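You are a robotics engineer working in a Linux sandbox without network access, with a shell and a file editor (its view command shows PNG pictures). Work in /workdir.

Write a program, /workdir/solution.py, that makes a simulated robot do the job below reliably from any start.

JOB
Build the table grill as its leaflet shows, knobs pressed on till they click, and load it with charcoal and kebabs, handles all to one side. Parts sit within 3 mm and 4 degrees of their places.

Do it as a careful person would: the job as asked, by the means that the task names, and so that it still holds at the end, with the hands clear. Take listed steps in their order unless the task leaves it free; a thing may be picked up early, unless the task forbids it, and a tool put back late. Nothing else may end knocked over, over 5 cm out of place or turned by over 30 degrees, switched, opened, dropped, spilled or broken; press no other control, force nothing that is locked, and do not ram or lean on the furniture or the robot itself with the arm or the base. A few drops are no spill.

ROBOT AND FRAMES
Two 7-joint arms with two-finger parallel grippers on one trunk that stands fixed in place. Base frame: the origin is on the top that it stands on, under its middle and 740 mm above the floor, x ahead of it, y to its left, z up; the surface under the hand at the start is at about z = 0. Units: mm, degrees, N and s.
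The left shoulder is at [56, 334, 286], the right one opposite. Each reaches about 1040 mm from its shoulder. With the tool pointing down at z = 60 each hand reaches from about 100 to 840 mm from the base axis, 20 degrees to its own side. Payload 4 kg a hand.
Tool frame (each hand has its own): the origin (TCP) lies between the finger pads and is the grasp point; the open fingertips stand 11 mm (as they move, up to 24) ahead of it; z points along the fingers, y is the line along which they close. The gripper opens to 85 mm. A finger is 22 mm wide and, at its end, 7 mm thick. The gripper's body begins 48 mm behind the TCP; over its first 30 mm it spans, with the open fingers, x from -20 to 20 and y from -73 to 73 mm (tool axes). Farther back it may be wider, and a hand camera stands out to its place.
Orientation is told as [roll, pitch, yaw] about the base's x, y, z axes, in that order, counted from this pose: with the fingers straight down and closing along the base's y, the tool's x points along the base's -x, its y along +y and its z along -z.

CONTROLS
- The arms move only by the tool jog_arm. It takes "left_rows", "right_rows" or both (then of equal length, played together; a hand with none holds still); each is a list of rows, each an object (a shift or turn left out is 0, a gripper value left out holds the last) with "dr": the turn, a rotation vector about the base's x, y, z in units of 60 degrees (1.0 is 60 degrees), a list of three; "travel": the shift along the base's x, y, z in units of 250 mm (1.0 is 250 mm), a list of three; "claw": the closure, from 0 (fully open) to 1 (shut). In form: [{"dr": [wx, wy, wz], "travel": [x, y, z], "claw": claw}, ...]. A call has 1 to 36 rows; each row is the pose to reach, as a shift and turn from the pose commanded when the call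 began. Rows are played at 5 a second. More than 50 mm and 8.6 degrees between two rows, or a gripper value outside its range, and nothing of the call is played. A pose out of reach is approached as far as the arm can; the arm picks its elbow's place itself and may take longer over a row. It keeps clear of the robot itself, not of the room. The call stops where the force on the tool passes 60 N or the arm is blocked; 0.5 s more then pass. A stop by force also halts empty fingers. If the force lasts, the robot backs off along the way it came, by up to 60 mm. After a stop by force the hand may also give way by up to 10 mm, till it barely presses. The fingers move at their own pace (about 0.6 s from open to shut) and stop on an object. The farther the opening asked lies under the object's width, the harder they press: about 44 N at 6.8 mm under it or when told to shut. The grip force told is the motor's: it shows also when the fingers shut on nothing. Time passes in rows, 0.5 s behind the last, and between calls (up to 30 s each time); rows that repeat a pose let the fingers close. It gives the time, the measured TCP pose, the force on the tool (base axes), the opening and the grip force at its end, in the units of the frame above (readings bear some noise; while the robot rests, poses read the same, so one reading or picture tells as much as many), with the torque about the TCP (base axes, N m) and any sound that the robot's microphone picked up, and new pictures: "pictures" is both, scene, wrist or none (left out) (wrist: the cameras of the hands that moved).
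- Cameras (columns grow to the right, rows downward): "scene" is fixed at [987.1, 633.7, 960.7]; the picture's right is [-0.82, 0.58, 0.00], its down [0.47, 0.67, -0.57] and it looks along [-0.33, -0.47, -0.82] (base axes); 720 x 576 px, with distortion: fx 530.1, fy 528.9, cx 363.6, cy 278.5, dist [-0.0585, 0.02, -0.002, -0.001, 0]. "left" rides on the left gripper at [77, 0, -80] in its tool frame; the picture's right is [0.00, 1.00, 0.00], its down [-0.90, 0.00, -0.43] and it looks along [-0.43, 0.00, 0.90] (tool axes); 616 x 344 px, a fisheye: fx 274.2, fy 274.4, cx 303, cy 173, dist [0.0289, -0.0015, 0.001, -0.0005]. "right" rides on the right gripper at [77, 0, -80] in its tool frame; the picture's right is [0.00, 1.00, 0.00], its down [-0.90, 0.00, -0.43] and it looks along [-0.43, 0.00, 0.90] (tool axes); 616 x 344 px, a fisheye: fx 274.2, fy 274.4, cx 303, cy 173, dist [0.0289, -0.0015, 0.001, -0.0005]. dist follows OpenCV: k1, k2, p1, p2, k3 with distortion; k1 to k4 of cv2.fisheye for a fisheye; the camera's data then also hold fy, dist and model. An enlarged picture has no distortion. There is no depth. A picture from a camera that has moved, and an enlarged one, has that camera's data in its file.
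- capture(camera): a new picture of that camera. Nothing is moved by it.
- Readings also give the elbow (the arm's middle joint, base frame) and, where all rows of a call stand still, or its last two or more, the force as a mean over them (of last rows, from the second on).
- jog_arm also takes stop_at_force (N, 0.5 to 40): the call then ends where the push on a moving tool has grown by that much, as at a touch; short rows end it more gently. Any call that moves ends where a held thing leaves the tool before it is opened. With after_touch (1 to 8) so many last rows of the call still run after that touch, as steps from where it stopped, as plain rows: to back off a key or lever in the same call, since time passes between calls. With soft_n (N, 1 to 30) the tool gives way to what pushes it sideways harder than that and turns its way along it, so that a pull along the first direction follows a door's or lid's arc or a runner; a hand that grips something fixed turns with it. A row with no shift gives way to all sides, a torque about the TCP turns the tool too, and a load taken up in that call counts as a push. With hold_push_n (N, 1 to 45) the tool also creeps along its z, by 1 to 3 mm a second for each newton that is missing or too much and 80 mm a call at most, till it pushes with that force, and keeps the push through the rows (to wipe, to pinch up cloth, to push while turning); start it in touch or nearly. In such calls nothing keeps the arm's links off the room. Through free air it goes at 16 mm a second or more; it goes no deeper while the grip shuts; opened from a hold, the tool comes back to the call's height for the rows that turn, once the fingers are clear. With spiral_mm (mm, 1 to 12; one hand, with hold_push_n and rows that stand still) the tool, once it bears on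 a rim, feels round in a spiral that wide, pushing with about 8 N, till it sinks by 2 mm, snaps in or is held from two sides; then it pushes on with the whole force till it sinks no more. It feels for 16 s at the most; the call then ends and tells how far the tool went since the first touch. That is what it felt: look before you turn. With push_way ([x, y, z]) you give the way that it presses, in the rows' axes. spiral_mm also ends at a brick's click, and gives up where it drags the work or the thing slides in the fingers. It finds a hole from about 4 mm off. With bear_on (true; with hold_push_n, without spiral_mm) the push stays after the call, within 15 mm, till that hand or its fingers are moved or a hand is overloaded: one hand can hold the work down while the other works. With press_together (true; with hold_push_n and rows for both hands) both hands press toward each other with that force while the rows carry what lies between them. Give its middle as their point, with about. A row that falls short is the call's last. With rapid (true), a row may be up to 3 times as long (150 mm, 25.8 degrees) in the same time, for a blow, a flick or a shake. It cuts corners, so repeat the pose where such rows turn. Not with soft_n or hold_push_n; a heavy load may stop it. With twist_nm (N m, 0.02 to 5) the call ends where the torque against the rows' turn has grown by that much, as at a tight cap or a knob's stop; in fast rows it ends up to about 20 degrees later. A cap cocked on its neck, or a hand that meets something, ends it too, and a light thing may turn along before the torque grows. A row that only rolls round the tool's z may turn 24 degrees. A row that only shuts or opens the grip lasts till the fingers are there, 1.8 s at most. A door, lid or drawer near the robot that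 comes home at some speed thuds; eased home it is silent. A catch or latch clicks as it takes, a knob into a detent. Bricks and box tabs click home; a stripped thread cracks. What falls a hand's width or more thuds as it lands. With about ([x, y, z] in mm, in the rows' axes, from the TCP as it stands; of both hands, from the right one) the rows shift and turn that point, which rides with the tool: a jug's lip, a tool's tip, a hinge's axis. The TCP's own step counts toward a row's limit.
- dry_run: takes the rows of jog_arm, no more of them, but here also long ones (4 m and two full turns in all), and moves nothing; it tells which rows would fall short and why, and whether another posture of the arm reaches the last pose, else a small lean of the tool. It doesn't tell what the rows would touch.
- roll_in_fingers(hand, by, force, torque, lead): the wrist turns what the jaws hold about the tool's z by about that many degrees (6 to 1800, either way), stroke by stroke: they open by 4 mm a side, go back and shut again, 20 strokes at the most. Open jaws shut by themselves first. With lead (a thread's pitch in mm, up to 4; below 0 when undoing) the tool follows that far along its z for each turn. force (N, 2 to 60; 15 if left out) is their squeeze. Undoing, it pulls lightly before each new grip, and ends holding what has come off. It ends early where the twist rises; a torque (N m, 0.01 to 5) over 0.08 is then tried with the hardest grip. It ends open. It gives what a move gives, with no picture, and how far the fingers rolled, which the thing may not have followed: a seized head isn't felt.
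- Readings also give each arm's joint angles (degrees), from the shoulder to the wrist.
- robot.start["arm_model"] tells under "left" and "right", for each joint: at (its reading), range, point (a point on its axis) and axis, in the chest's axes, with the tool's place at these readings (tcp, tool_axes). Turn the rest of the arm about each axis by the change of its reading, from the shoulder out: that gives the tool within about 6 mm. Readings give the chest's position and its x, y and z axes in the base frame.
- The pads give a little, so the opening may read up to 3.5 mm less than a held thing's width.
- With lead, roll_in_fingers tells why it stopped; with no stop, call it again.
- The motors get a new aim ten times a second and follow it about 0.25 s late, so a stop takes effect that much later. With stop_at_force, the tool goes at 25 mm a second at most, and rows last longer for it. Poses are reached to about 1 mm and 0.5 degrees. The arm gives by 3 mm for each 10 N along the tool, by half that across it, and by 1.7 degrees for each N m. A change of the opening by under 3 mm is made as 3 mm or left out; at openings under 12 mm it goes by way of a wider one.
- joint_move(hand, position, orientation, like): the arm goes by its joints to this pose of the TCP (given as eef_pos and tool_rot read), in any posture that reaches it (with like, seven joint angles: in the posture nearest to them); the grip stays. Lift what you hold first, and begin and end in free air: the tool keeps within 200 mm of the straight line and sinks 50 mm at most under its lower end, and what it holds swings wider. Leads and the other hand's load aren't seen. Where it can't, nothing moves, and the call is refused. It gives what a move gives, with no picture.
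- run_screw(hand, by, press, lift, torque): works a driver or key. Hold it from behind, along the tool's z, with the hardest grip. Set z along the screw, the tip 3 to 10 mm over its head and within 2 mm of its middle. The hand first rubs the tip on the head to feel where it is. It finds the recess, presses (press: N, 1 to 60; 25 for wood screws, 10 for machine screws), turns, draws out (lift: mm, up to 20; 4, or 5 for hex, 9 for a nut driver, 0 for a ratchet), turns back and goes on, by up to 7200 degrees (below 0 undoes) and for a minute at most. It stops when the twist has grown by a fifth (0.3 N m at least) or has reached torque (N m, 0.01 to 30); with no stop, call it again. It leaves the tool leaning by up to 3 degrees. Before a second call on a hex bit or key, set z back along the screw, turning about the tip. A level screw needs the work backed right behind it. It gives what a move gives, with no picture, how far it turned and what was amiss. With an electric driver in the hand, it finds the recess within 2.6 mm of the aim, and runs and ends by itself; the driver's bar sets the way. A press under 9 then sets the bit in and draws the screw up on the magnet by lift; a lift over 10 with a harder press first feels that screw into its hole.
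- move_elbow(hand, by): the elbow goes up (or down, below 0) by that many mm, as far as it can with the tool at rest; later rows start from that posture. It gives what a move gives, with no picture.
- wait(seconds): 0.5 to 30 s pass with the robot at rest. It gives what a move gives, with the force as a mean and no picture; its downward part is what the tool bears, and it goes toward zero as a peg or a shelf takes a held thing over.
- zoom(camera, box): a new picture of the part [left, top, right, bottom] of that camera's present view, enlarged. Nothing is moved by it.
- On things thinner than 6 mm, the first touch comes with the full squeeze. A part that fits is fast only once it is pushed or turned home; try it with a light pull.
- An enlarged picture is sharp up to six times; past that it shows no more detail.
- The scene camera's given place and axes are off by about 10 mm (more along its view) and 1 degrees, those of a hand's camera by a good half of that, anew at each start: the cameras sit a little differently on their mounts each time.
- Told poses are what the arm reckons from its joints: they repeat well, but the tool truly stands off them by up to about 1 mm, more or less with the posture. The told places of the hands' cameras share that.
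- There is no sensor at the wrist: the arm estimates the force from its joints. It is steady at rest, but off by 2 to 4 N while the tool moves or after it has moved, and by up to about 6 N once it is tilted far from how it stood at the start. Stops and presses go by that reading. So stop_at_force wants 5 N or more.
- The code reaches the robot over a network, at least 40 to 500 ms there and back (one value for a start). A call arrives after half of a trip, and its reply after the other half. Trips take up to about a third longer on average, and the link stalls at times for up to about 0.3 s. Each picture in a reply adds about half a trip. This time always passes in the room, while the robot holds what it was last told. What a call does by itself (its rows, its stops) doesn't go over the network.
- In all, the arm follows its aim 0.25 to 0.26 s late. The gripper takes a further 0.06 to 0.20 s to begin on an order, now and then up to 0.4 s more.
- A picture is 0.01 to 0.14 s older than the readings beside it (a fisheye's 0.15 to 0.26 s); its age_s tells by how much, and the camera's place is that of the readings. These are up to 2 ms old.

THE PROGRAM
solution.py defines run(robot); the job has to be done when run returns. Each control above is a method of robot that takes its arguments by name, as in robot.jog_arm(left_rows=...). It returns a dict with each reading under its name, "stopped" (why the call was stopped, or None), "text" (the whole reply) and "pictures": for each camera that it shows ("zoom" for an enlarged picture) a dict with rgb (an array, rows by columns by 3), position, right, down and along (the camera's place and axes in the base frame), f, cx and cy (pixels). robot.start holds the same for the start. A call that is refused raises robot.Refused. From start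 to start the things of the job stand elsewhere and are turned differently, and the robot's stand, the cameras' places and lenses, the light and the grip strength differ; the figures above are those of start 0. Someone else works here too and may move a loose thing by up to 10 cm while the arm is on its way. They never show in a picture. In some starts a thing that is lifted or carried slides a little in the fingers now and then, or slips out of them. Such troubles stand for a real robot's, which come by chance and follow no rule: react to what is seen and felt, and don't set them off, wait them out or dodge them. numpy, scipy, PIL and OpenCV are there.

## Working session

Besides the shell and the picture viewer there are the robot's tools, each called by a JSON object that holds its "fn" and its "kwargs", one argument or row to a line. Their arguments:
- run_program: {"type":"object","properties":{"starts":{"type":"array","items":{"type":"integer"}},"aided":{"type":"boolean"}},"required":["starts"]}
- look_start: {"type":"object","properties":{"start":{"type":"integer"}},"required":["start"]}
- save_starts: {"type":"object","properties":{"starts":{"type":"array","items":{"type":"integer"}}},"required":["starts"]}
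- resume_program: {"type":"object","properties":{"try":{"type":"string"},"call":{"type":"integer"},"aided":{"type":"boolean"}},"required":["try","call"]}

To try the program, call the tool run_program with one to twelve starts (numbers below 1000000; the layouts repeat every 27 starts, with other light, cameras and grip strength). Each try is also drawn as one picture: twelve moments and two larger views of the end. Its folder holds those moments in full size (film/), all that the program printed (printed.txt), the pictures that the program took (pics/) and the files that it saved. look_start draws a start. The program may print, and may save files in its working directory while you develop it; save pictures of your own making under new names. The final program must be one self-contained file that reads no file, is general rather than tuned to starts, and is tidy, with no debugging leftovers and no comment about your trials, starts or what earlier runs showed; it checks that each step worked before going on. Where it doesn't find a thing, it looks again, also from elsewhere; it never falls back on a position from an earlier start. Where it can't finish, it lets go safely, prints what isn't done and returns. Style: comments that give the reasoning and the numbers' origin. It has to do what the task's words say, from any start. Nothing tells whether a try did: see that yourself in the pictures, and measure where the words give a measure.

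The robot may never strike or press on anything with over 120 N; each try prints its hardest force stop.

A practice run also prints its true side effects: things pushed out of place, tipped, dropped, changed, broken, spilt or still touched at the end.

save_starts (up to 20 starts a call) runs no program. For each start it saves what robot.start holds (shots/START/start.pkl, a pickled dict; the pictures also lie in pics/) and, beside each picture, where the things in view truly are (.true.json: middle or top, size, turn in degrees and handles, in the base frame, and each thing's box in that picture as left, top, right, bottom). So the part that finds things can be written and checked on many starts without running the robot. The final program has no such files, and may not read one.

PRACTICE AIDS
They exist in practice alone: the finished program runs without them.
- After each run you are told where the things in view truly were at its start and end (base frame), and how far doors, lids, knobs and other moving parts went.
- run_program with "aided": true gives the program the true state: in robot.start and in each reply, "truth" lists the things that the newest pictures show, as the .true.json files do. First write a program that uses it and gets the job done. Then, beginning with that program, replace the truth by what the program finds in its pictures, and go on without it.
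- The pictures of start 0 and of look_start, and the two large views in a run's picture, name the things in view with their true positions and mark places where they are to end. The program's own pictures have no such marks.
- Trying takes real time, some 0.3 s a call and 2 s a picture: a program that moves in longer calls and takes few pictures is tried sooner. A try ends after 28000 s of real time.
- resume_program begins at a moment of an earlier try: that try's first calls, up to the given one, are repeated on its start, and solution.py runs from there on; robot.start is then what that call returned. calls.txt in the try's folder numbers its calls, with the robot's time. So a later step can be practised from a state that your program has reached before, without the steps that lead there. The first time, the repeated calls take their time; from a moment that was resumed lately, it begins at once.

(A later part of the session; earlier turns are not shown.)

```bash
cd /workdir && ls && wc -l src/*.py && cat src/d_hand.py src/g_bench.py
```

```text
ba0.py
ba1.py
build.py
calib.pkl
dev
dev.py
devfit.py
dv.py
ed.py
ev.sh
explib.py
last.py
lg.sh
mock.py
pics
press.py
resume.sh
runs
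sheet.py
shots
solution.py
src
src_v1
src_v2
st.py
start0
t1.py
t10.py
t11.py
t12.py
t13.py
t14.py
t15.py
t16.py
t17.py
t18.py
t19.py
t2.py
t20.py
t21.py
t22.py
t23.py
t24.py
t25.py
t26.py
t27.py
t28.py
t29.py
t3.py
t30.py
t31.py
t32.py
t4.py
t40.py
t41.py
t42.py
t5.py
t50.py
t51.py
t52.py
t53.py
t54.py
t6.py
t60.py
t61.py
t62.py
t63.py
t64.py
t65.py
t66.py
t67.py
t68.py
t7.py
t70.py
t71.py
t72.py
t73.py
t74.py
t8.py
t9.py
tab.py
tr.py
tri.py
tt.py
view
xs.py
   199 src/a_geometry.py
   228 src/b_vision.py
   136 src/c_models.py
   274 src/d_hand.py
    64 src/e_calibrate.py
   140 src/f_search.py
   215 src/g_bench.py
   299 src/h_survey.py
   187 src/i_plan.py
   302 src/j_job.py
  2044 total


# ----------------------------------------------------------------------------
# An arm with its gripper.
# ----------------------------------------------------------------------------
def lean_and_yaw(T):
    """Split a tool's orientation into a turn about the vertical and a lean after it."""
    axis = np.cross(-UP, T[:3, 2])
    lean = unit(axis) * np.degrees(np.arctan2(np.linalg.norm(axis), -T[2, 2]))
    return lean, yaw_of(turn(*-lean) @ T @ DOWN)


def tool_at(point, yaw, lean=(0, 0, 0)):
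    return shifted(turn(*lean) @ pose(yaw=yaw) @ DOWN, point)


def raised(T, by):
    return shifted(T, by * UP)


def backed(T, by):
    """A tool pose drawn back from a grip: upward, but in the plane of the pads."""
    return shifted(T, by * unit(UP - T[2, 1] * T[:3, 1]))


ROW_SHIFT, ROW_TURN = 47.0, 8.2  # a little under what one row may do
TOUCH = 9.0  # N: well over the force reading's drift, and too little to harm anything


def straight(start, end, step=ROW_SHIFT):
    """Poses along a straight line, with the shortest turn."""
    shift, spin = end[:3, 3] - start[:3, 3], rotation_vector(end @ inverse(start))
    count = int(1 + max(np.linalg.norm(shift) / step, np.linalg.norm(spin) / ROW_TURN))
    return [from_axes(turn(*spin * k)[:3, :3] @ start[:3, :3], start[:3, 3] + shift * k)
            for k in np.linspace(0, 1, count + 1)[1:]]


class Joints:
    """The arm's seven joints. Between rows it takes the least joint motion that does the
    step, so where its elbow will go can be told in advance."""

    def __init__(self, model, chest):
        self.zero, self.points = np.radians(model["at"]), chest + model["point"]
        self.axes, self.range = unit(np.array(model["axis"])), np.array(model["range"], float)
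        self.range[5, 0] = 0  # bent the other way, the wrist would have to flip over
        self.tool = from_axes(model["tool_axes"], chest + model["tcp"])

    def forward(self, angles):
        """The tool's pose, the Jacobian (in metres and radians) and the elbow."""
        T, points, axes = np.eye(4), [], []
        for point, axis, angle in zip(self.points, self.axes, angles - self.zero):
            points.append(apply(T, point))
            axes.append(T[:3, :3] @ axis)
            R = cv2.Rodrigues(axis * angle)[0]
            T = T @ from_axes(R, point - R @ point)
        T = T @ self.tool
        return T, np.c_[np.cross(axes, T[:3, 3] - points) / 1000, axes].T, points[3]

    def step(self, angles, goal):
        for _ in range(3):
            T, jacobian, _ = self.forward(angles)
            miss = np.r_[(goal - T)[:3, 3] / 1000, np.radians(rotation_vector(goal @ inverse(T)))]
            angles = angles + jacobian.T @ np.linalg.solve(jacobian @ jacobian.T + 1e-5 * np.eye(6), miss)
        return angles

    def follow(self, angles, poses):
        """At each pose of a path, the elbow's place and the least play of a joint, in degrees."""
        for T in poses:
            angles = self.step(angles, T)
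            yield self.forward(angles)[2], np.min((np.degrees(angles)[:, None] - self.range) * [1, -1])

    def swung(self, angles, by):
        """The angles with the elbow swung by that many mm to the left, and the tool at rest."""
        T, _, start = self.forward(angles)
        for _ in range(60):
            _, jacobian, elbow = self.forward(angles)
            if np.linalg.norm(elbow - start) >= abs(by):
                break
            idle = 0.05 * np.linalg.svd(jacobian)[2][-1]
            leftward = np.cross(UP, T[:3, 3] - self.points[1])
            angles = self.step(angles + idle * np.sign(by * (self.forward(angles + idle)[2] - elbow) @ leftward), T)
        return angles


class Hand:
    UPPER_ARM, FOREARM, WRIST_TO_TCP = 420.8, 314.3, 309.5  # from the arm model's joints
    SPAN = 718.0  # shoulder to wrist; the elbow is then still 25 degrees from straight
    BEND = 108.0  # the wrist's joint ends at 117
    LINK_RADIUS = 52.0
    ELBOW_LIMIT = -335.0  # the least y of an elbow: farther out, the upper arm meets the room's wall

    def __init__(self, robot, side):
        self.robot, self.side, self.camera = robot, side, Camera(robot, side)
        model, chest = robot.start["arm_model"][side], np.array(robot.start["chest position"])
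        self.shoulder = chest + [*model["point"][0][:2], model["point"][1][2]]
        self.roll_sense = -np.sign(np.dot(model["axis"][6], np.array(model["tool_axes"])[:, 2]))
        self.joints, self.bias = Joints(model, chest), np.zeros(3)
        self.load, self.hold = None, np.eye(4)  # the part in the fingers, and its pose in the tool
        self.heard, self.stopped = "", None
        self.read(robot.start)
        # The camera's told place may lie some mm along its view from the drawn one. The
        # tool's height, which is read to under 1 mm, tells how far.
        told = self.camera.lens.told
        along = (told - self.pose @ MOUNT)[2, 3] / told[2, 2]
        self.camera.mount = MOUNT @ pose(z=along if abs(along) > 1 else 0)
        self.refine(self.camera.lens)
        self.aim = self.pose  # the commanded pose, from which rows count

    def read(self, reply):
        def value(name):
            return np.array(reply[f"{self.side}_{name}"], float)

        axes = Rotation.from_euler("xyz", value("tool_rot"), degrees=True).as_matrix()
        self.pose = from_axes(axes, value("eef_pos") + self.bias) @ DOWN
        self.gap, self.force, self.elbow = float(value("finger_gap")), value("force"), value("elbow")
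        self.squeeze, self.angles = float(value("grasp_force")), np.radians(value("joint angles"))
        self.roll = 180 + self.roll_sense * value("joint angles")[6]
        self.heard += str(reply.get("heard", ""))
        if self.load:
            self.load.pose = self.pose @ self.hold

    def refine(self, picture):
        """The camera's told place has finer digits than the tool's, so it refines that."""
        exact = shifted(picture.told, self.camera.offset) @ inverse(self.camera.mount)
        self.bias += exact[:3, 3] - self.pose[:3, 3]
        self.pose = exact

    def correct_by(self, offset):
        """Add an offset to where this hand sees things. The level part is the arm's error. The
        height is the camera's, as the pads tell its place along the tool only roughly."""
        self.camera.correction = inverse(MOUNT) @ pose(z=-offset[2]) @ MOUNT @ self.camera.correction
        offset = offset * LEVEL
        self.camera.offset += offset
        self.bias += offset
        self.pose, self.aim = shifted(self.pose, offset), shifted(self.aim, offset)

    # --- posture ---
    def wrist(self, T):
        return T[:3, 3] - self.WRIST_TO_TCP * T[:3, 2]

    def span(self, T):
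        return np.linalg.norm(self.wrist(T) - self.shoulder)

    def bearing(self, point):
        return np.degrees(np.arctan2(*(point - self.shoulder)[1::-1]))

    def posture(self, T):
        """The elbow, the wrist's bend and its roll for a tool pose, with the elbow up.

        The roll runs from 0 to 360; the last joint's stops lie at its ends, where
        the hand's camera faces the shoulder."""
        wrist, span = self.wrist(T), self.span(T)
        line = unit(wrist - self.shoulder)
        along = min((self.UPPER_ARM ** 2 - self.FOREARM ** 2 + span ** 2) / (2 * span), self.UPPER_ARM)
        elbow = self.shoulder + along * line + np.sqrt(self.UPPER_ARM ** 2 - along ** 2) * unit(UP - line[2] * line)
        back = unit(elbow - wrist) @ T[:3, :3]
        return elbow, np.degrees(np.arccos(np.clip(-back[2], -1, 1))), np.degrees(np.arctan2(back[1], back[0])) % 360

    def strain(self, T):
        """0 for an easy pose, 1 at the edge of the arm's range, more beyond it."""
        _, bend, roll = self.posture(T)
        return max(0.0, 1 + (self.span(T) - self.SPAN) / 50, 1 + (bend - self.BEND) / 15,
                   1 + (15 - bend) / 15, 1 + (abs(roll - 180) - 158) / 35)

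    def links(self, T, elbow=None):
        """The axes of upper arm, forearm and wrist."""
        elbow = self.posture(T)[0] if elbow is None else elbow
        joints = [self.shoulder, elbow, self.wrist(T), apply(T, (0, 0, -190))]
        return list(zip(joints, joints[1:]))

    def solids(self, T=None):
        """The arm as it stands, or as it would with its tool at T."""
        T, elbow = (self.pose, self.elbow) if T is None else (T, None)
        ball = self.LINK_RADIUS * lathe([(0.5, -1), (1.1, 0), (0.5, 1)], sides=8)
        links = Solids.of(np.r_[a + ball, b + ball] for a, b in self.links(T, elbow))
        return links + gripper(round(self.gap)).at(T)

    def sweep(self, start, end):
        """Poses from start to end, turning the way round that keeps the last joint off
        its stops, and drawn in toward the shoulder where the arm would be too short."""
        (lean_a, yaw_a), (lean_b, yaw_b) = lean_and_yaw(start), lean_and_yaw(end)
        roll_a, roll_b = self.posture(start)[2], self.posture(end)[2]
        if abs(roll_a - 180) > 160:  # this near the stops, only the joint tells which it is at
            roll_a = self.roll + wrap(roll_a - self.roll)
        about = roll_b - roll_a + self.bearing(self.wrist(end)) - self.bearing(self.wrist(start))
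        yaw_b = yaw_a + about + wrap(yaw_b - yaw_a - about)
        count = int(1 + max(1.15 * apart(start, end)[0] / ROW_SHIFT,
                            np.hypot(yaw_b - yaw_a, np.linalg.norm(lean_b - lean_a)) / ROW_TURN))
        a, b = np.r_[start[:3, 3], yaw_a, lean_a], np.r_[end[:3, 3], yaw_b, lean_b]
        return [self.drawn_in(tool_at(v[:3], v[3], v[4:])) for v in np.linspace(a, b, count + 1)[1:]]

    def drawn_in(self, T):
        out = self.wrist(T) - self.shoulder
        excess = np.linalg.norm(out[:2]) - np.sqrt(max((self.SPAN + 4) ** 2 - out[2] ** 2, 0))
        return shifted(T, -max(excess, 0) * unit(out * LEVEL))

    # --- motion ---
    def play(self, poses, gap=None, **options):
        """Go through the poses, with the fingers set to a gap. False if a call was stopped."""
        path = [self.aim]
        for T in poses:
            path += straight(path[-1], T)
        for first in range(1, len(path), 36):
            part = path[first:first + 36]
            rows = [{"travel": ((T[:3, 3] - self.aim[:3, 3]) / 250).tolist(),
                     "dr": (rotation_vector(T @ inverse(self.aim)) / 60).tolist()} for T in part]
            if gap is not None:
                for row in rows:
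                    row["claw"] = float(np.clip(1 - gap / FULL_GAP, 0, 1))
            reply = self.robot.jog_arm(**{self.side + "_rows": rows}, **options)
            self.read(reply)
            self.stopped = reply["stopped"] or ("out of reach" in reply["text"] and "out of reach")
            if self.stopped:
                self.aim = self.pose  # a stop leaves the command where the tool is
                return False
            self.aim = part[-1]
        return True

    def travel(self, poses, gap=None):
        """Go through free air. The tool lands within about 0.5 mm of the command, so a
        part of what is left over is taken for a drift of the command's reckoning."""
        done = self.play([*poses, poses[-1]], gap)
        distance, angle = apart(self.pose, self.aim)
        share = 1.0 if distance > 2.5 or angle > 1.5 else 0.3
        self.aim = self.aim @ twist(share * difference(self.aim, self.pose))
        return done

    def set_gap(self, gap):
        self.play([self.aim] * 2, gap)

    def grips(self, width):
        """Whether the fingers press on something that wide; the pads give by up to 3.5 mm."""
        return self.squeeze > 3 and max(width - 5, 1.0) < self.gap < width + 2.5

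    def feel_down(self, T):
        """Go slowly to a pose until something is met. The stop comes 0.25 s late, so the
        rows are short: the arm's give turns each mm beyond the touch into 3 N."""
        step = max(2.0, apart(self.aim, T)[0] / 33)
        return self.play([*straight(self.aim, T, step), T], stop_at_force=TOUCH)

    def elbow_fault(self, angles, poses):
        """How badly the elbow would stray on a path: far from its highest place, for which
        clearances are planned, or toward the room's wall. With a joint at its stop, the arm
        would throw its elbow about in ways that can't be told."""
        return max(max(np.linalg.norm(elbow - self.posture(T)[0]) - 130,
                       5 * (self.ELBOW_LIMIT - elbow[1]), 20 * (4 - play), 0)
                   for (elbow, play), T in zip(self.joints.follow(angles, poses), poses))

    def swing_elbow(self, poses):
        """Swing the elbow, with the tool at rest in free air, to where it suits a path best."""
        swung = [self.joints.swung(self.angles, by) for by in (40, -40, 80, -80, 120, -120, 170, -170)]
        options = [a for a in swung if self.joints.forward(a)[2][1] > min(self.ELBOW_LIMIT - 5, self.elbow[1])]
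        best = min([self.angles, *options], key=lambda angles: self.elbow_fault(angles, poses[1:]))
        if best is not self.angles:
            self.take_posture(best)

    def unwind_shoulder(self):
        """The shoulder can hold the elbow in two ways. With its second joint tipped backward, the
        first has too little play; with the elbow high, changing over hardly moves the tool."""
        if self.angles[1] < 0 and abs(self.angles[0]) > np.pi / 2:
            self.raise_elbow()
            self.take_posture(wrap(self.angles * [1, -1, 1, 1, 1, 1, 1] + [np.pi, 0, np.pi, 0, 0, 0, 0], 2 * np.pi))

    def raise_elbow(self):
        self.read(self.robot.move_elbow(hand=self.side, by=100.0))

    def take_posture(self, angles):
        orientation = Rotation.from_matrix((self.pose @ DOWN)[:3, :3]).as_euler("xyz", degrees=True)
        try:
            self.read(self.robot.joint_move(hand=self.side, position=(self.pose[:3, 3] - self.bias).tolist(),
                                            orientation=orientation.tolist(), like=np.degrees(angles).tolist()))
            self.aim = self.pose
        except self.robot.Refused:
            self.raise_elbow()


# ----------------------------------------------------------------------------
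# What the robot knows of the table, and how it moves over it.
# ----------------------------------------------------------------------------
ROOM_WALL = Solids.of([box((-200, 1200), (-700, -425), (0, 1200))])  # along the table's right edge
PARKED = {"left": tool_at((390, 440, 350), 90), "right": tool_at((390, -270, 350), -90)}


class Trouble(Exception):
    """Something isn't as expected, and the table has to be looked over again."""


class Part:
    def __init__(self, kind, T):
        self.kind, self.shape, self.pose = kind, SHAPES[kind], T
        self.seat = None  # once it sits on the frame
        self.home, self.grip = None, None  # where and how it was last taken up

    @property
    def middle(self):
        return apply(self.pose, self.shape.middle)

    def corners(self, T=None):
        return apply(self.pose if T is None else T, self.shape.box)

    def samples(self):
        """Some forty points of its edges."""
        return apply(self.pose, self.shape.points[::1 + len(self.shape.points) // 40])

    def overlaps(self, other):
        """Whether the middle of one lies in the other's box."""
        return any(Solids.of([a.corners()]).distance(b.middle[None])[0] < 8 for a, b in ((self, other), (other, self)))


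class Room:
    """The obstacles for one hand."""

    def __init__(self, hand, parts, solids):
        self.hand = hand
        self.solids = sum((p.shape.bulk.at(p.pose) for p in parts), solids)
        self.corners = np.vstack([apply(p.pose, p.shape.bulk_corners) for p in parts] + [np.zeros((1, 3))])

    def clearance(self, T, gap):
        """How far the gripper and its arm stay from things; negative if they would meet the table."""
        body = gripper(round(gap))
        local = np.r_[body.points, CAMERA_HOUSING.points]
        points = apply(T, local)
        if np.any(points[:, 2] < np.where(local[:, 2] < -20, 10, 1.5)):  # only the fingers may come near it
            return -1.0
        axes = np.vstack([np.linspace(a, b, 8) for a, b in self.hand.links(T)[1:]])
        return min(self.solids.distance(points, 25).min(),
                   body.distance(apply(inverse(T), self.corners), 25).min(),
                   self.solids.distance(axes, 80).min() - Hand.LINK_RADIUS)

    def clearance_of(self, shape, T):
        """How far a part at the pose T stays from things."""
        return min(self.solids.distance(apply(T, shape.points[::3]), 30).min(),
                   shape.bulk.distance(apply(inverse(T), self.corners), 30).min())

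    def risk(self, poses, gap):
        """How closely a path shaves things. The arm cuts corners by some 10 mm, and a load sags."""
        risk, load = 0.0, self.hand.load
        for T in poses:
            risk += max(0, 18 - self.clearance(T, gap)) ** 2
            if load:
                T = T @ self.hand.hold
                risk += max(0, 25 - min(self.clearance_of(load.shape, T), load.corners(T)[:, 2].min())) ** 2
        return risk


class Bench:
    def __init__(self, robot):
        self.hands = [Hand(robot, "left"), Hand(robot, "right")]
        self.scene = Camera(robot, "scene")
        self.scene.lens.robot = self.robot_solids()
        self.parts = []
        self.holders = []  # the rack and the tray, which matter only as obstacles
        self.table = Solids()  # the space over what is surely table top

    def robot_solids(self):
        return self.hands[0].solids() + self.hands[1].solids()

    def all(self, kind):
        return [p for p in self.parts if p.kind == kind]

    @property
    def frame(self):
        return self.all("frame")[0]

    def on_grill(self, part):
        x, y, z = apply(inverse(self.frame.pose), part.middle)
        return abs(x) < PIN_X + 10 and abs(y) < PIN_Y + 10 and z > PLATE_TOP

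    def opening(self, grip, part):
        """How wide to open for a part; on the grill there is little room."""
        return grip.parting if self.on_grill(part) else grip.opening

    def move_frame(self, T):
        """What sits on the frame goes with it."""
        change = T @ inverse(self.frame.pose)
        for part in self.parts:
            if part.kind == "frame" or part.seat is not None:
                part.pose = change @ part.pose

    def screens(self, *but):
        return sum((p.shape.at(p.pose) for p in self.parts if p not in but), Solids())

    def cover(self, kind, *but):
        """The frame doesn't count among the things of a tone, as parts of any tone lie on it."""
        unlike = [p for p in self.parts if p.kind in ("frame", "leaflet") or LOOKS[p.kind].tone != LOOKS[kind].tone]
        return Cover(self.screens(*but), self.screens(*but, *unlike).grown(2))

    def other(self, hand):
        return self.hands[hand is self.hands[0]]

    def room(self, hand, *but, berth=55, wall=ROOM_WALL):
        """The elbows' places are known only roughly, so the other arm gets a wide berth."""
        other = self.other(hand)
        parts = [p for p in self.parts if p not in but and p is not hand.load]
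        return Room(hand, parts + self.holders, other.solids(PARKED[other.side]).grown(berth) + wall)

    # --- moving ---
    def route(self, hand, end, gap):
        """Straight up, across no lower than the height that clears everything, and straight down."""
        room, start = self.room(hand, berth=15, wall=Solids()), hand.aim  # no height would clear the room's wall
        best = None
        for height in min(start[2, 3], end[2, 3]) + np.arange(0, 420, 20):
            over_start, over_end = (raised(T, max(height - T[2, 3], 0)) for T in (start, end))
            up, down = hand.drawn_in(over_start), hand.drawn_in(over_end)
            across = [up, *hand.sweep(up, down)]
            if best and max(hand.posture(T)[1] for T in across) > hand.BEND + 3:
                break
            midway = [a @ twist(difference(a, b) / 2) for a, b in zip(across, across[1:])]
            risk = room.risk(across + midway, max(gap, hand.gap))
            if best is None or risk < best[0] - 10:
                rise = [hand.drawn_in(T) for T in straight(start, over_start)]
                sink = [hand.drawn_in(T) for T in straight(over_end, end)]
                # The arm follows late and so cuts corners, unless their poses are repeated.
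                best = risk, rise, [*across, down, *sink[:-1], end]
            if risk < 10:
                break
        return best[1:]

    def go(self, hand, end, gap=None):
        """Take a hand to a pose through free air, after parking the other one."""
        self.park(self.other(hand))
        self.drive(hand, end, gap)

    def park(self, *hands):
        for hand in hands:
            if apart(hand.pose, PARKED[hand.side])[0] > 20:
                self.drive(hand, PARKED[hand.side], None)

    def drive(self, hand, end, gap):
        def travel(poses):
            if not hand.travel(poses, gap):
                if "upper arm" in hand.stopped:
                    hand.raise_elbow()
                raise Trouble(f"the {hand.side} arm was {hand.stopped}")

        rise, onward = self.route(hand, end, hand.gap if gap is None else gap)
        if hand.elbow_fault(hand.angles, rise + onward) > 25:
            travel(rise)
            hand.swing_elbow(onward)
            rise = []
        travel(rise + onward)

    # --- looking ---
    def picture(self, hand=None, points=None):
        """A picture by a hand's camera or the scene's, enlarged on the points if there are any."""
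        if hand:
            picture = hand.camera.take(hand.pose @ hand.camera.mount, points)
            hand.refine(picture)
        else:
            picture = self.scene.take(self.scene.lens.told, points)
        picture.robot = self.robot_solids()
        return picture

    def view(self, hand, target, roll, distance):
        """Point a hand at a target from a distance, leaning it as far as its reach needs."""
        outward = unit((target - hand.shoulder) * LEVEL)
        for lean in range(0, 46, 5):
            T = tool_at(target, hand.bearing(target) + roll, np.cross(outward, UP) * lean) @ pose(z=-distance)
            if hand.span(T) < hand.SPAN - 20 and hand.posture(T)[1] < hand.BEND - 5:
                break
        self.go(hand, hand.drawn_in(T), FULL_GAP)

    def viewpoints(self, hand, parts, distance):
        """Three tool poses, aslant and far apart, from which little hides some parts."""
        points = np.vstack([p.samples() for p in parts])
        room, screens, options = self.room(hand), self.screens(*parts), []
        leans = [apply(pose(yaw=yaw), (lean, 0, 0)) for lean in (12, 30) for yaw in range(0, 360, 45)]
        for yaw, lean in itertools.product(range(0, 360, 45), leans):
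            T = tool_at(points.mean(0), yaw, lean) @ pose(z=-distance)
            if hand.strain(T) < 0.7 and room.clearance(T, FULL_GAP) > 20:
                eye = (T @ MOUNT)[:3, 3]
                options.append((T, unit(eye - points.mean(0)), 1 - screens.hide(points, eye).mean()))
        poses, sides = [], [UP]
        for _ in range(min(3, len(options))):
            T, side, _ = max(options, key=lambda o: o[2] ** 2 * np.linalg.norm(o[1] - sides, axis=1).min())
            poses.append(T)
            sides.append(side)
        return sorted(poses, key=lambda T: hand.posture(T)[2], reverse=hand.roll > 180)

    def look_closely(self, parts, *also):
        """Enlarged pictures of some parts from three sides, and the wide ones from there."""
        window = np.vstack([p.corners() for p in (*parts, *also)])
        hand = min(self.hands, key=lambda h: np.linalg.norm(h.shoulder - window.mean(0)))
        close, wide = [], []
        for T in self.viewpoints(hand, parts, 120 + np.ptp(window, 0).max() / 2):
            self.go(hand, T, FULL_GAP)
            close.append(self.picture(hand, bounding_box(np.r_[window - 15, window + 15])))
            wide.append(self.picture(hand))
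        return close, wide
```

```bash
cd /workdir && cat src/h_survey.py src/i_plan.py
```

```text
# ----------------------------------------------------------------------------
# Looking the table over.
# ----------------------------------------------------------------------------
# The big and tall parts come first, as they hide the others.
COUNTS = {"long wall": 2, "short wall": 2, "grate": 1, "pan": 1, "kebab": 4, "briquette": 5, "knob": 4}
LIES_AT = {"long wall": 10.0, "short wall": 10.0, "kebab": 4.0}  # on the rack's board and the tray
# A part that fell may lie higher: on a low thing, or if it is small, in or on the grill.
LIFTS = {"kebab": (0, 20, 50, 95), "briquette": (0, 20, 45, 70), "knob": (0, 20, 45, 109)}
# How far such a part may be tilted and turned about its own axes, where it shows.
ASKEW = {"kebab": (0, 6, 4), "briquette": (12, 10, 8), "knob": (14, 14, 0)}
SHAKES = [sense * shake for shake in np.diag([16, 8, 12, 10, 6, 0])[:5] for sense in (1, -1)]
VOXEL = 8.0
# Each hand looks down on its half of the table from four spots, turning its camera as it goes.
VIEW_SPOTS = {"left": [(470, 400), (720, 400), (720, 150), (470, 150)],
              "right": [(470, -260), (720, -260), (720, -50), (470, -50)]}


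def fit_part(part, pictures, screens, shift, angle, own_axes=False):
    """Move a part to where it fits the pictures. It may be off by a shift and by an angle
    about its middle, both in the room's axes or in its own."""
    pivot = part.pose @ pose(*part.shape.middle) if own_axes else pose(*part.middle)
    unknowns, within = Unknowns(), inverse(pivot) @ part.pose
    move = unknowns.add(shift, angle)
    fit = Fit([seen_by(p, part.shape, lambda x: pivot @ move(x) @ within, screens) for p in pictures], unknowns.sigma)
    part.pose = pivot @ move(fit.x) @ within
    return fit


def fit_lying(part, pictures, screens, shift):
    """The same for a part that can only have slid and turned on what it lies on."""
    height, spins = part.pose[2, 3], part.kind == "knob" and tilt_of(part.pose) < 20  # no turn of that shows
    angle = 0 if spins else np.degrees(shift / LOOKS[part.kind].half[0])
    fit = fit_part(part, best_pictures(pictures, part, screens), screens, (shift, shift, 0.7), (0, 0, angle))
    part.pose[2, 3] = height  # it was free only to take up the camera's error
    return fit


def best_pictures(pictures, part, screens):
    """The four pictures that show most of a part, and largest."""
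    def worth(picture):
        distance = np.linalg.norm(picture.pose[:3, 3] - part.middle)
        return in_view(picture, part.samples(), screens).mean() ** 2 * picture.focal[0] / distance

    return sorted(pictures, key=worth)[-4:]


def ways_to_lie(part):
    """The poses that look alike from afar. A knob may stand on either end or lie on its
    side, and a large part that doesn't lie as usual may be upside down."""
    spins = [turn()]
    if part.kind == "knob":
        spins += [turn(y=180)] + [pose(yaw=yaw) @ turn(y=90) for yaw in range(0, 360, 30)]
    elif part.kind not in LIFTS and (tilt_of(part.pose) > 1 or part.pose[2, 2] < 0):
        spins += [turn(y=180)]
    return [part.pose @ pose(*part.shape.middle) @ spin @ pose(*-part.shape.middle) for spin in spins]


def fit_freely(part, close, wide, screens):
    """Move a part to where it fits best, whichever way it lies. Parallel edges can hold a fit
    at a wrong tilt or a bar's width too far, so it is shaken out of there a few times."""
    angle, middle = np.array(ASKEW.get(part.kind, (8, 5, 3))), pose(*part.shape.middle)

    def fitted(T):
        trial = Part(part.kind, T)
        for pictures, shift, spread in ((wide, 6, 1.0), (close, 2.5, 0.5), (close, 1, 0.2)):
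            fit = fit_part(trial, pictures, screens, shift, angle * spread, own_axes=True)
        return fit.merit(), fit, trial.pose

    results = [fitted(T) for T in ways_to_lie(part)]
    for shake in () if part.kind == "knob" else SHAKES:
        results.append(fitted(max(results, key=lambda r: r[0])[2] @ middle @ twist(shake) @ inverse(middle)))
    _, fit, part.pose = max(results, key=lambda r: r[0])
    return fit


def likeliest_pose(shape, evidence, rng):
    """The pose, of all in space, that gathers most evidence in a shape, and the share of its
    points that have some. Poses are drawn at random, and then ever closer about the best."""
    outline = shape.points[::1 + len(shape.points) // 30] - shape.middle
    points, corner = np.r_[0.93 * outline, 0.5 * outline], np.r_[REACHED_AREA[0], -VOXEL]
    places = corner + VOXEL * np.array(np.unravel_index(np.argsort(-evidence, None)[:2000], evidence.shape)).T
    places, spins = np.tile(places, (3, 1)), Rotation.random(6000, rng)
    for shift in np.geomspace(25, 1, 25):
        spots = points @ spins.inv().as_matrix() + places[:, None]
        gathered = map_coordinates(evidence, ((spots - corner) / VOXEL).T, order=1, cval=evidence.min())
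        best = np.argsort(-gathered.sum(0))[:300]
        result = from_axes(spins[best[0]].as_matrix(), places[best[0]]), np.mean(gathered[:, best[0]] > 0)
        shakes = shift * rng.normal(size=(3000, 6)) * rng.uniform(size=(3000, 1))
        places = places[best.repeat(10)] + shakes[:, :3]
        spins = Rotation.from_rotvec(shakes[:, 3:], degrees=True) * spins[best.repeat(10)]
    return result[0] @ pose(*-shape.middle), result[1]


class Survey:
    def __init__(self, bench):
        self.bench, self.rounds, self.done = bench, 0, False

    def look_round(self):
        """Pictures of the whole table; each round takes them from other sides."""
        bench, pictures = self.bench, []
        self.rounds += 1
        for hand, sense in zip(bench.hands, (1, -1)):
            for k, spot in enumerate(VIEW_SPOTS[hand.side], self.rounds - 1):
                aside = 30 * np.sin(np.array([2.4, 1.3]) * (self.rounds - 1))
                bench.view(hand, np.array([*spot + aside, 20.0]), 180 + sense * (-110, -40, 40, 110)[k % 4], 260)
                pictures.append(bench.picture(hand))
        return pictures

    def scene_picture(self):
        self.bench.park(*self.bench.hands)
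        return self.bench.picture(None, box(*REACHED_AREA.T, (0, 260)))

    def suggest(self, kind, count, pictures, others, lift=0):
        """Rated places for parts of a kind, as they usually lie, that don't overlap the others."""
        look, screens = LOOKS[kind], self.bench.screens()
        view = TopView(pictures, self.bench.cover(kind), REACHED_AREA, look.height + lift, look.tone)
        for x, y, yaw, score in view.best_places(look, 3 * count + 5):
            for way in (0, 180) if kind == "kebab" else (0,):
                part = Part(kind, pose(x, y, LIES_AT.get(kind, 0) + lift, yaw + way))
                if score > 0.25 and not any(map(part.overlaps, others)):
                    yield np.sqrt(score) * fit_lying(part, pictures, screens, 3).support, part

    def suggest_askew(self, kind, pictures):
        """A rated pose for a large part that may lie any way round: each picture that shows
        its tone at a point over the table speaks for that point, and each other against it."""
        axes = [np.arange(low, high, VOXEL) for low, high in (*REACHED_AREA.T, (-VOXEL, 200))]
        grid = np.stack(np.meshgrid(*axes, indexing="ij"), -1)
        free = (self.bench.table.distance(grid.reshape(-1, 3)).reshape(grid.shape[:3]) < 50) & (grid[..., 2] >= 0)
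        tone, views = tone_at(grid[free], LOOKS[kind].tone, pictures, self.bench.cover(kind))
        evidence = np.full(free.shape, -5.0)
        evidence[free] = views * (tone - 0.55)
        T, share = likeliest_pose(SHAPES[kind], evidence, np.random.default_rng(self.rounds))
        return 0.5 * share, Part(kind, T)

    def find(self, kind, count, pictures, least=0.45):
        """Add up to count parts of a kind that lie free and as usual."""
        bench = self.bench
        for rating, part in sorted(self.suggest(kind, count, pictures, bench.parts), key=lambda r: -r[0]):
            if rating > least and len(bench.all(kind)) < count and not any(map(part.overlaps, bench.parts)):
                bench.parts.append(part)

    def find_leaflet(self, overviews, pictures):
        """The leaflet faces away from the robot, somewhere on the table's near half. The scene
        camera proposes its place; its printed lines can mislead one camera, but not all."""
        screens, rated = self.bench.screens(), []
        for x, y in itertools.product((310, 390), range(-200, 401, 60)):
            leaflet = Part("leaflet", pose(x, y))
            fit_part(leaflet, overviews, screens, (35, 30, 0), (0, 0, 8))
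            if all(apart(leaflet.pose, other.pose)[0] > 10 for _, other in rated):
                rated.append((fit_part(leaflet, overviews + pictures, screens, (8, 8, 0), (0, 0, 1.5)), leaflet))
        fit, leaflet = max(rated, key=lambda r: r[0].support * r[0].count)
        if fit.support < 0.4:
            raise Trouble("the leaflet isn't to be seen")
        self.bench.parts.append(leaflet)

    def calibrate(self):
        """Calibrate all cameras on the frame. Returns the wide pictures taken on the way."""
        bench, frame, wide, places = self.bench, self.bench.frame, [], {}
        for hand in bench.hands[::-1]:
            close = []
            for roll in (55, 140, 220, 305)[::1 if hand.roll < 180 else -1]:
                bench.view(hand, apply(frame.pose, (0, 0, 40)), roll, 240)
                close.append(bench.picture(hand, frame.corners()))
                wide.append(bench.picture(hand))
            of_pads = bench.picture(hand, apply(hand.pose, OPEN_PADS.corners))
            frame.pose, fit = calibrate_hand(hand.camera, of_pads, close, frame.pose)
            if min(s.hits.mean() for s in fit.sights) < 0.65:
                raise Trouble(f"the {hand.side} camera doesn't see the frame alike from all sides")
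            places[hand] = frame.pose[:3, 3]
        # Each arm is a mm or two off. They are made to agree on the frame, with the table at z = 0.
        frame.pose = pose(*np.mean([*places.values()], 0) * LEVEL, yaw_of(frame.pose))
        for hand, place in places.items():
            hand.correct_by(frame.pose[:3, 3] - place)
        bench.park(*bench.hands)
        fit = calibrate_scene(bench.scene, [bench.picture(), bench.picture(None, frame.corners())], frame.pose)
        if fit.support < 0.5:
            raise Trouble("the scene camera doesn't see the frame where the hands do")
        return wide

    def first_look(self):
        bench = self.bench
        bench.parts = []
        for hand in bench.hands:
            hand.unwind_shoulder()
        pictures = self.look_round()
        for hand in bench.hands:
            align_with_pads(hand.camera, [p for p in pictures if p.camera is hand.camera])
        self.find("frame", 1, pictures, least=0.3)  # the cameras' angles aren't calibrated yet
        if not bench.parts:
            raise Trouble("the frame isn't to be seen")
        pictures += self.calibrate() + [self.scene_picture()]
        self.find_leaflet([bench.scene.lens, bench.picture()], pictures)
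        for kind, count in COUNTS.items():
            self.find(kind, count, pictures)
            self.search(kind, pictures)
        # The rack and the tray lie centred under their parts.
        for holder, parts in (("rack", bench.all("long wall") + bench.all("short wall")), ("tray", bench.all("kebab"))):
            if parts:
                middle = np.mean([p.middle for p in parts], 0) * LEVEL
                bench.holders.append(Part(holder, pose(*middle, yaw_of(parts[0].pose))))
        feet = np.vstack([p.corners() for p in bench.parts + bench.holders if p.kind != "leaflet"]) * LEVEL
        bench.table = Solids.of([np.r_[feet - 500 * UP, feet + 500 * UP]])
        self.done = True

    # --- after a trouble ---
    def find_frame_again(self, pictures):
        """Look for the frame where it was, and then ever farther from there."""
        bench, before = self.bench, self.bench.frame.pose
        for shift in sorted(itertools.product((0, -45, 45, -90, 90), repeat=2), key=np.linalg.norm):
            bench.move_frame(shifted(before, (*shift, 0)))
            for spread in (1.0, 0.2):
                fit = self.fit_frame(best_pictures(pictures, bench.frame, Solids()), 18 * spread, 9 * spread)
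            if fit.support > 0.6:
                # Wide pictures are good to 4 mm only, so they can't better what was known.
                if np.abs(bench.frame.corners() - bench.frame.corners(before)).max() < 4:
                    bench.move_frame(before)
                else:
                    self.fit_frame(bench.look_closely([bench.frame])[0], 3, 1)
                return
        bench.move_frame(before)
        raise Trouble("the frame isn't to be seen")

    def fit_frame(self, pictures, shift, angle):
        bench = self.bench
        frame = copy.copy(bench.frame)
        seated = Solids.of(p.corners() for p in bench.parts if p.seat is not None)
        fit = fit_part(frame, pictures, seated, (shift, shift, 0), (0, 0, angle))
        bench.move_frame(frame.pose)
        return fit

    def is_there(self, part, pictures):
        screens, trial = self.bench.screens(part), copy.copy(part)
        if part.kind == "leaflet":
            return fit_part(trial, pictures, screens, (4, 4, 0), (0, 0, 1)).support > 0.4
        fit = fit_lying(trial, pictures, screens, 2)
        return fit.support > 0.55 and fit.support_across() > 0.35 and self.has_its_tone(part, pictures)

    def has_its_tone(self, part, pictures):
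        inner = (part.samples() + part.middle) / 2
        tone, views = tone_at(inner, LOOKS[part.kind].tone, pictures, self.bench.cover(part.kind, part))
        return tone @ views > 0.3 * views.sum()

    def inspect(self, part):
        """Find how a part lies, whichever way that is. False if it isn't there."""
        close, wide = self.bench.look_closely([part])
        fit = fit_freely(part, close, wide, self.bench.screens())
        return fit.support > 0.65 and fit.support_across() > 0.35 and self.has_its_tone(part, wide)

    def search(self, kind, pictures, seats=()):
        """Look for the missing parts of a kind, also in free seats, and inspect the likeliest places."""
        bench, screens, doubts = self.bench, self.bench.screens(), 0
        missing = COUNTS[kind] - len(bench.all(kind))
        if not missing:
            return
        rated = [r for lift in LIFTS.get(kind, (0, 15))
                 for r in self.suggest(kind, missing, pictures, bench.all(kind), lift)]
        if self.done and kind not in LIFTS:
            rated.append(self.suggest_askew(kind, pictures))
        # The grill is dark and full of edges, so a fit on it proves less than one on the table.
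        for part in (Part(kind, bench.frame.pose @ seat) for seat in seats):
            rated.append((0.4 * fit_lying(part, pictures, screens, 2).support, part))
        for rating, part in sorted(rated, key=lambda r: -r[0]):
            if rating < 0.2 or doubts == 3 or len(bench.all(kind)) == COUNTS[kind]:
                break
            if self.has_room(part) and self.has_its_tone(part, pictures):
                if self.inspect(part) and self.has_room(part) and self.lies_clear(part):
                    bench.parts.append(part)
                else:
                    doubts += 1

    def has_room(self, part):
        """Whether a part's middle is no known part's middle, and lies outside all that is known.
        A knob's may lie in a pin."""
        pins = self.bench.all("frame") if part.kind == "knob" else []
        return (self.bench.screens(*pins).distance(part.middle[None])[0] > 0
                and all(np.linalg.norm(p.middle - part.middle) > 15 for p in self.bench.all(part.kind)))

    def lies_clear(self, part):
        """Whether a part reaches no farther into the table or other parts than a fit may err."""
        shape = part.shape
        half = np.maximum(shape.box.max(0) - shape.middle - 3.5, 0)
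        core = apply(part.pose, shape.middle + np.clip(shape.points - shape.middle, -half, half))
        cut = self.bench.screens(self.bench.frame).hide(core, part.middle)
        return np.mean(cut | (core[:, 2] < 0)) < 0.05

    def look_again(self, suspect, kind, seats):
        """Forget the suspect part and all that isn't where it was, and search for what is
        missing. A part of the kind may be in one of the seats."""
        bench = self.bench
        pictures = self.look_round() + [self.scene_picture()]
        bench.parts = [p for p in bench.parts if p is not suspect or p.seat is not None]
        self.find_frame_again(pictures)
        bench.parts = [p for p in bench.parts if p is bench.frame or p.seat is not None or self.is_there(p, pictures)]
        if not bench.all("leaflet"):
            self.find_leaflet([bench.picture()], pictures)
        for other in COUNTS:
            self.search(other, pictures, seats if other == kind else ())


# ----------------------------------------------------------------------------
# Planning: which hand takes which part, by which grip, to which seat.
# ----------------------------------------------------------------------------
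# The leaflet's steps in their order, with each part's seat in the frame's axes.
# The grate stands in the pan, the briquettes lie across the grate, and a
# skewer lies in a notch of each long wall.
SEATS = {
    "pan": [pose(z=PLATE_TOP)],
    "grate": [pose(z=32)],
    "long wall": [pose(0, s * PIN_Y, PLATE_TOP) for s in (-1, 1)],
    "short wall": [pose(s * PIN_X, 0, PLATE_TOP, 90) for s in (-1, 1)],
    "knob": [pose(a * PIN_X, b * PIN_Y, POST_TOP) for a in (-1, 1) for b in (-1, 1)],
    "briquette": [pose(u, 0, 42.5, 90) for u in (-84, -42, 0, 42, 84)],
    "kebab": [pose(u, 0, PLATE_TOP + WALL_HEIGHT - NOTCH_DEPTH - 10, 90) for u in NOTCHES],
}
HOVER = 60.0  # above a grip: the fingers are clear of the part, and the camera sees it


def turns(kind):
    """The turns about its z axis after which a part is the same."""
    return [pose(yaw=a) for a in range(0, 360, {"knob": 30, "kebab": 360}.get(kind, 180))]


def clear_of_grill(kind, seat):
    """How far above its seat a part is clear of the pins, or of the knobs on them."""
    return PIN_TOP + (20 if kind in ("briquette", "kebab") else 12) - seat[2, 3]


class Grip:
    """The tool's pose in a part's frame. With the part resting on the table, the pads close on
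    the spot (x, y), between the heights low and top, leaning about their closing line so that
    they still lie flat. Doubt is the cost of a hold that is less sure."""

    def __init__(self, spot, yaw, lean, low, top, width, opening, parting, shut=0.0, doubt=0.0, rest=pose()):
        self.width, self.opening, self.parting, self.shut, self.doubt = width, opening, parting, shut, doubt
        axes, a = pose(yaw=yaw) @ DOWN @ turn(y=lean), np.radians(abs(lean))
        height = low + tips_ahead(width) * np.cos(a) + PAD_HALF * np.sin(a)  # of the TCP
        middle = (low + top) / 2
        self.tool = inverse(rest) @ shifted(axes, np.array([*spot, middle]) - (height - middle) / np.cos(a) * axes[:3, 2])

    def suits(self, shape):
        """Whether the open gripper and its camera stay off the part itself."""
        points = apply(self.tool, np.r_[gripper(self.opening).points, CAMERA_HOUSING.points])
        return shape.distance(points, 10).min() > 1


def grips(spot, yaws, *sizes, most_lean=36, **more):
    return [Grip(spot, yaw, lean, *sizes, **more) for yaw in yaws for lean in range(-most_lean, most_lean + 1, 6)]


def rim_grips(half_width, *sizes):
    """A tray is held by the middle of its long rim, or off the middle if that is crowded."""
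    return [grip for x in (0, -60, 60) for grip in grips((x, half_width), (0, 180), *sizes, doubt=abs(x) / 20)]


# Low, top, the part's width, the opening to take it and the opening to let it go.
GRIPS = {
    "pan": rim_grips(47.2, 8.5, 20, 1.6, 22, 14),  # any lower, a finger lands on a rail
    "grate": rim_grips(46.5, 12, 26, 3, 22, 15),
    "long wall": grips((0, 0), (0,), 68, 90, 3, 22, 15),
    "short wall": grips((0, 0), (0,), 68, 90, 3, 22, 15),
    # A knob on its side is stood up by leaning one way to take it and the other way to seat it.
    "knob": grips((0, 0), (0,), 3, 18, 25, 42, 37, most_lean=54),
    "briquette": grips((0, 0), (90,), 13, 28, 54, 72, 59),  # the walls leave room for 59 only
    # From about 30 N on a kebab is squashed, even by its handle, and under 9 N it droops.
    # The jaws press it with 3.5 N for each mm that the opening lies under its width.
    "kebab": [grip for x in (100, 110) for grip in grips((x, 0), (0, 180), 3, 18, 14, 32, 22, 8.5, doubt=x / 10 - 10)],
}
# These grips can't seat a part, but can bring it to a better place or turn it on its side.
SPARE_GRIPS = {
    "briquette": [grip for x in (0, -13, 13)
                  for grip in grips((x, 0), (0,), 4, 24, 33, 50, 45, doubt=1 + abs(x) / 10)],
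    "knob": (grips((0, 0), (0,), 3, 18, 25, 42, 37, most_lean=54, rest=KNOB_ON_TOP)
             + grips((0, 0), (0, 180), 4, 21, 25, 42, 37, most_lean=24, rest=KNOB_ON_SIDE)
             + grips((0, 0), (90, 270), 4, 21, 18, 34, 30, most_lean=12, rest=KNOB_ON_SIDE)),
}


def any_way_round(rest, yaws):
    """A knob that has rolled against something leaves the fingers little choice. It is stubby
    enough to be held any way round, if need be by two points of its rims."""
    for yaw, lean in itertools.product(yaws, range(-36, 37, 12)):
        width = np.ptp(apply(pose(yaw=-yaw) @ rest, SHAPES["knob"].corners)[:, 1])
        yield Grip((0, 0), yaw, lean, 4, 18, width, round(width + 9), round(width + 9), rest=rest)


LAST_GRIPS = {"knob": [*any_way_round(KNOB_ON_SIDE, range(0, 360, 10)),
                       *any_way_round(KNOB_ON_TOP, (0, 10, 20)), *any_way_round(pose(), (0, 10, 20))]}


class Option:
    """One end of a move: a part or a seat, the symmetric turn it is taken in, and its cost."""

    def __init__(self, cost, item, turned):
        self.cost, self.item, self.turned = cost, item, turned


class Move:
    def __init__(self, hand, grip, pick, place):
        self.hand, self.grip, self.pick, self.place = hand, grip, pick, place
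        idle = apart(hand.pose, PARKED[hand.side])[0] < 20
        self.cost = grip.doubt + pick.cost + place.cost + 0.4 * idle


def cheapest(options):
    return min((o for o in options if o and o.cost < np.inf), key=lambda o: o.cost, default=None)


class Planner:
    """Options are tabled by way of holding, that is by (hand, grip). Tool poses near
    those at which something has just failed cost more."""

    def __init__(self, bench, kind, failed=()):
        self.bench, self.kind, self.failed = bench, kind, failed
        self.ways = self.ways_of(GRIPS)

    def ways_of(self, table):
        return [(hand, grip) for grip in table.get(self.kind, []) if grip.suits(SHAPES[self.kind])
                for hand in self.bench.hands]

    def cost(self, room, T, gap, rise):
        """How hard a tool pose is, with a straight rise from it; infinite if it can't be had."""
        if T[2, 2] > -0.5 or (strain := max(room.hand.strain(T), room.hand.strain(backed(T, rise)))) > 1:
            return np.inf
        clearance = np.inf
        for z in (0, 15, 35, 60, 130):
            if (clearance := min(clearance, room.clearance(backed(T, z), gap))) < 0.5:
                return np.inf
        # The hand's camera should see what is between the fingertips.
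        blind = room.solids.hide(apply(T, [(0, 0, 10)]), (T @ MOUNT)[:3, 3])[0]
        tried = sum(np.exp(-np.sum((apart(T, other) / np.array([100, 30])) ** 2)) for other in self.failed)
        return 2 * strain ** 2 + 4 / (clearance + 1) + (tilt_of(T) / 42) ** 2 + 1.5 * blind + tried

    def picks(self, ways, parts, *gone):
        """For each way of holding that allows one, the cheapest pick of one of the parts."""
        rooms = {(hand, part): self.bench.room(hand, part, *gone) for hand in self.bench.hands for part in parts}
        return {(hand, grip): option for hand, grip in ways if (option := cheapest(
            Option(self.cost(rooms[hand, part], part.pose @ turned @ grip.tool, self.bench.opening(grip, part), HOVER),
                   part, turned) for part in parts for turned in turns(self.kind)))}

    def places(self, ways, base, seat, rise, *gone):
        """The same for putting a part in a seat that is given in the axes of a base."""
        rooms = {hand: self.bench.room(hand, *gone) for hand in self.bench.hands}
        return {(hand, grip): option for hand, grip in ways if (option := cheapest(
            Option(self.cost(rooms[hand], base @ seat @ turned @ grip.tool, grip.parting, rise), seat, turned)
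            for turned in turns(self.kind)))}

    def on_frame(self, ways, seat, parts):
        return self.places(ways, self.bench.frame.pose, seat, clear_of_grill(self.kind, seat), *parts)

    @staticmethod
    def join(picks, places):
        return cheapest(Move(*way, picks[way], places[way]) for way in picks if way in places)

    def direct(self, parts, seats):
        """For each seat the cheapest move of one of the parts there, or None."""
        picks = self.picks(self.ways, parts)
        return [self.join(picks, self.on_frame(picks, seat, parts)) for seat in seats]

    def free_places(self, *gone):
        """Poses, in a random order, in which a part would rest on bare table with room round it."""
        shape, room = SHAPES[self.kind], self.bench.room(self.bench.hands[0], *gone)
        rests = [pose(), KNOB_ON_SIDE, KNOB_ON_TOP] if self.kind == "knob" else [] if "wall" in self.kind else [pose()]
        draws = np.random.default_rng(len(self.failed)).uniform((*REACHED_AREA[0], 0), (*REACHED_AREA[1], 360), (3000, 3))
        for (x, y, yaw), rest in zip(draws, itertools.cycle(rests)):
            T = pose(x, y, 0, yaw) @ rest
            if self.bench.table.distance(apply(T, shape.box)).max() < 0 and room.clearance_of(shape, T) > 10:
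                yield T

    def by_way_of_table(self, parts, seat):
        """A move to a free place on the table, from which a part can go on to a seat. Failing
        that, to one where it is nearer upright, or can be taken in more ways."""
        ways, onward = self.ways + self.ways_of(SPARE_GRIPS), self.on_frame(self.ways, seat, parts)
        picks = self.picks(ways, parts) or self.picks(self.ways_of(LAST_GRIPS), parts)
        gone = parts if len(parts) == 1 else []

        def moves():
            for T in itertools.islice(self.free_places(*gone), 300):
                if first := self.join(picks, self.places(picks, pose(), T, HOVER, *gone)):
                    then = self.picks(ways, [Part(self.kind, T)], *gone)
                    second = self.join(then, onward)
                    first.cost += second.cost if second else 30 - 10 * T[2, 2] - len(then) / 4
                    yield first

        return cheapest(itertools.islice(moves(), 30)) if picks and onward else None
```

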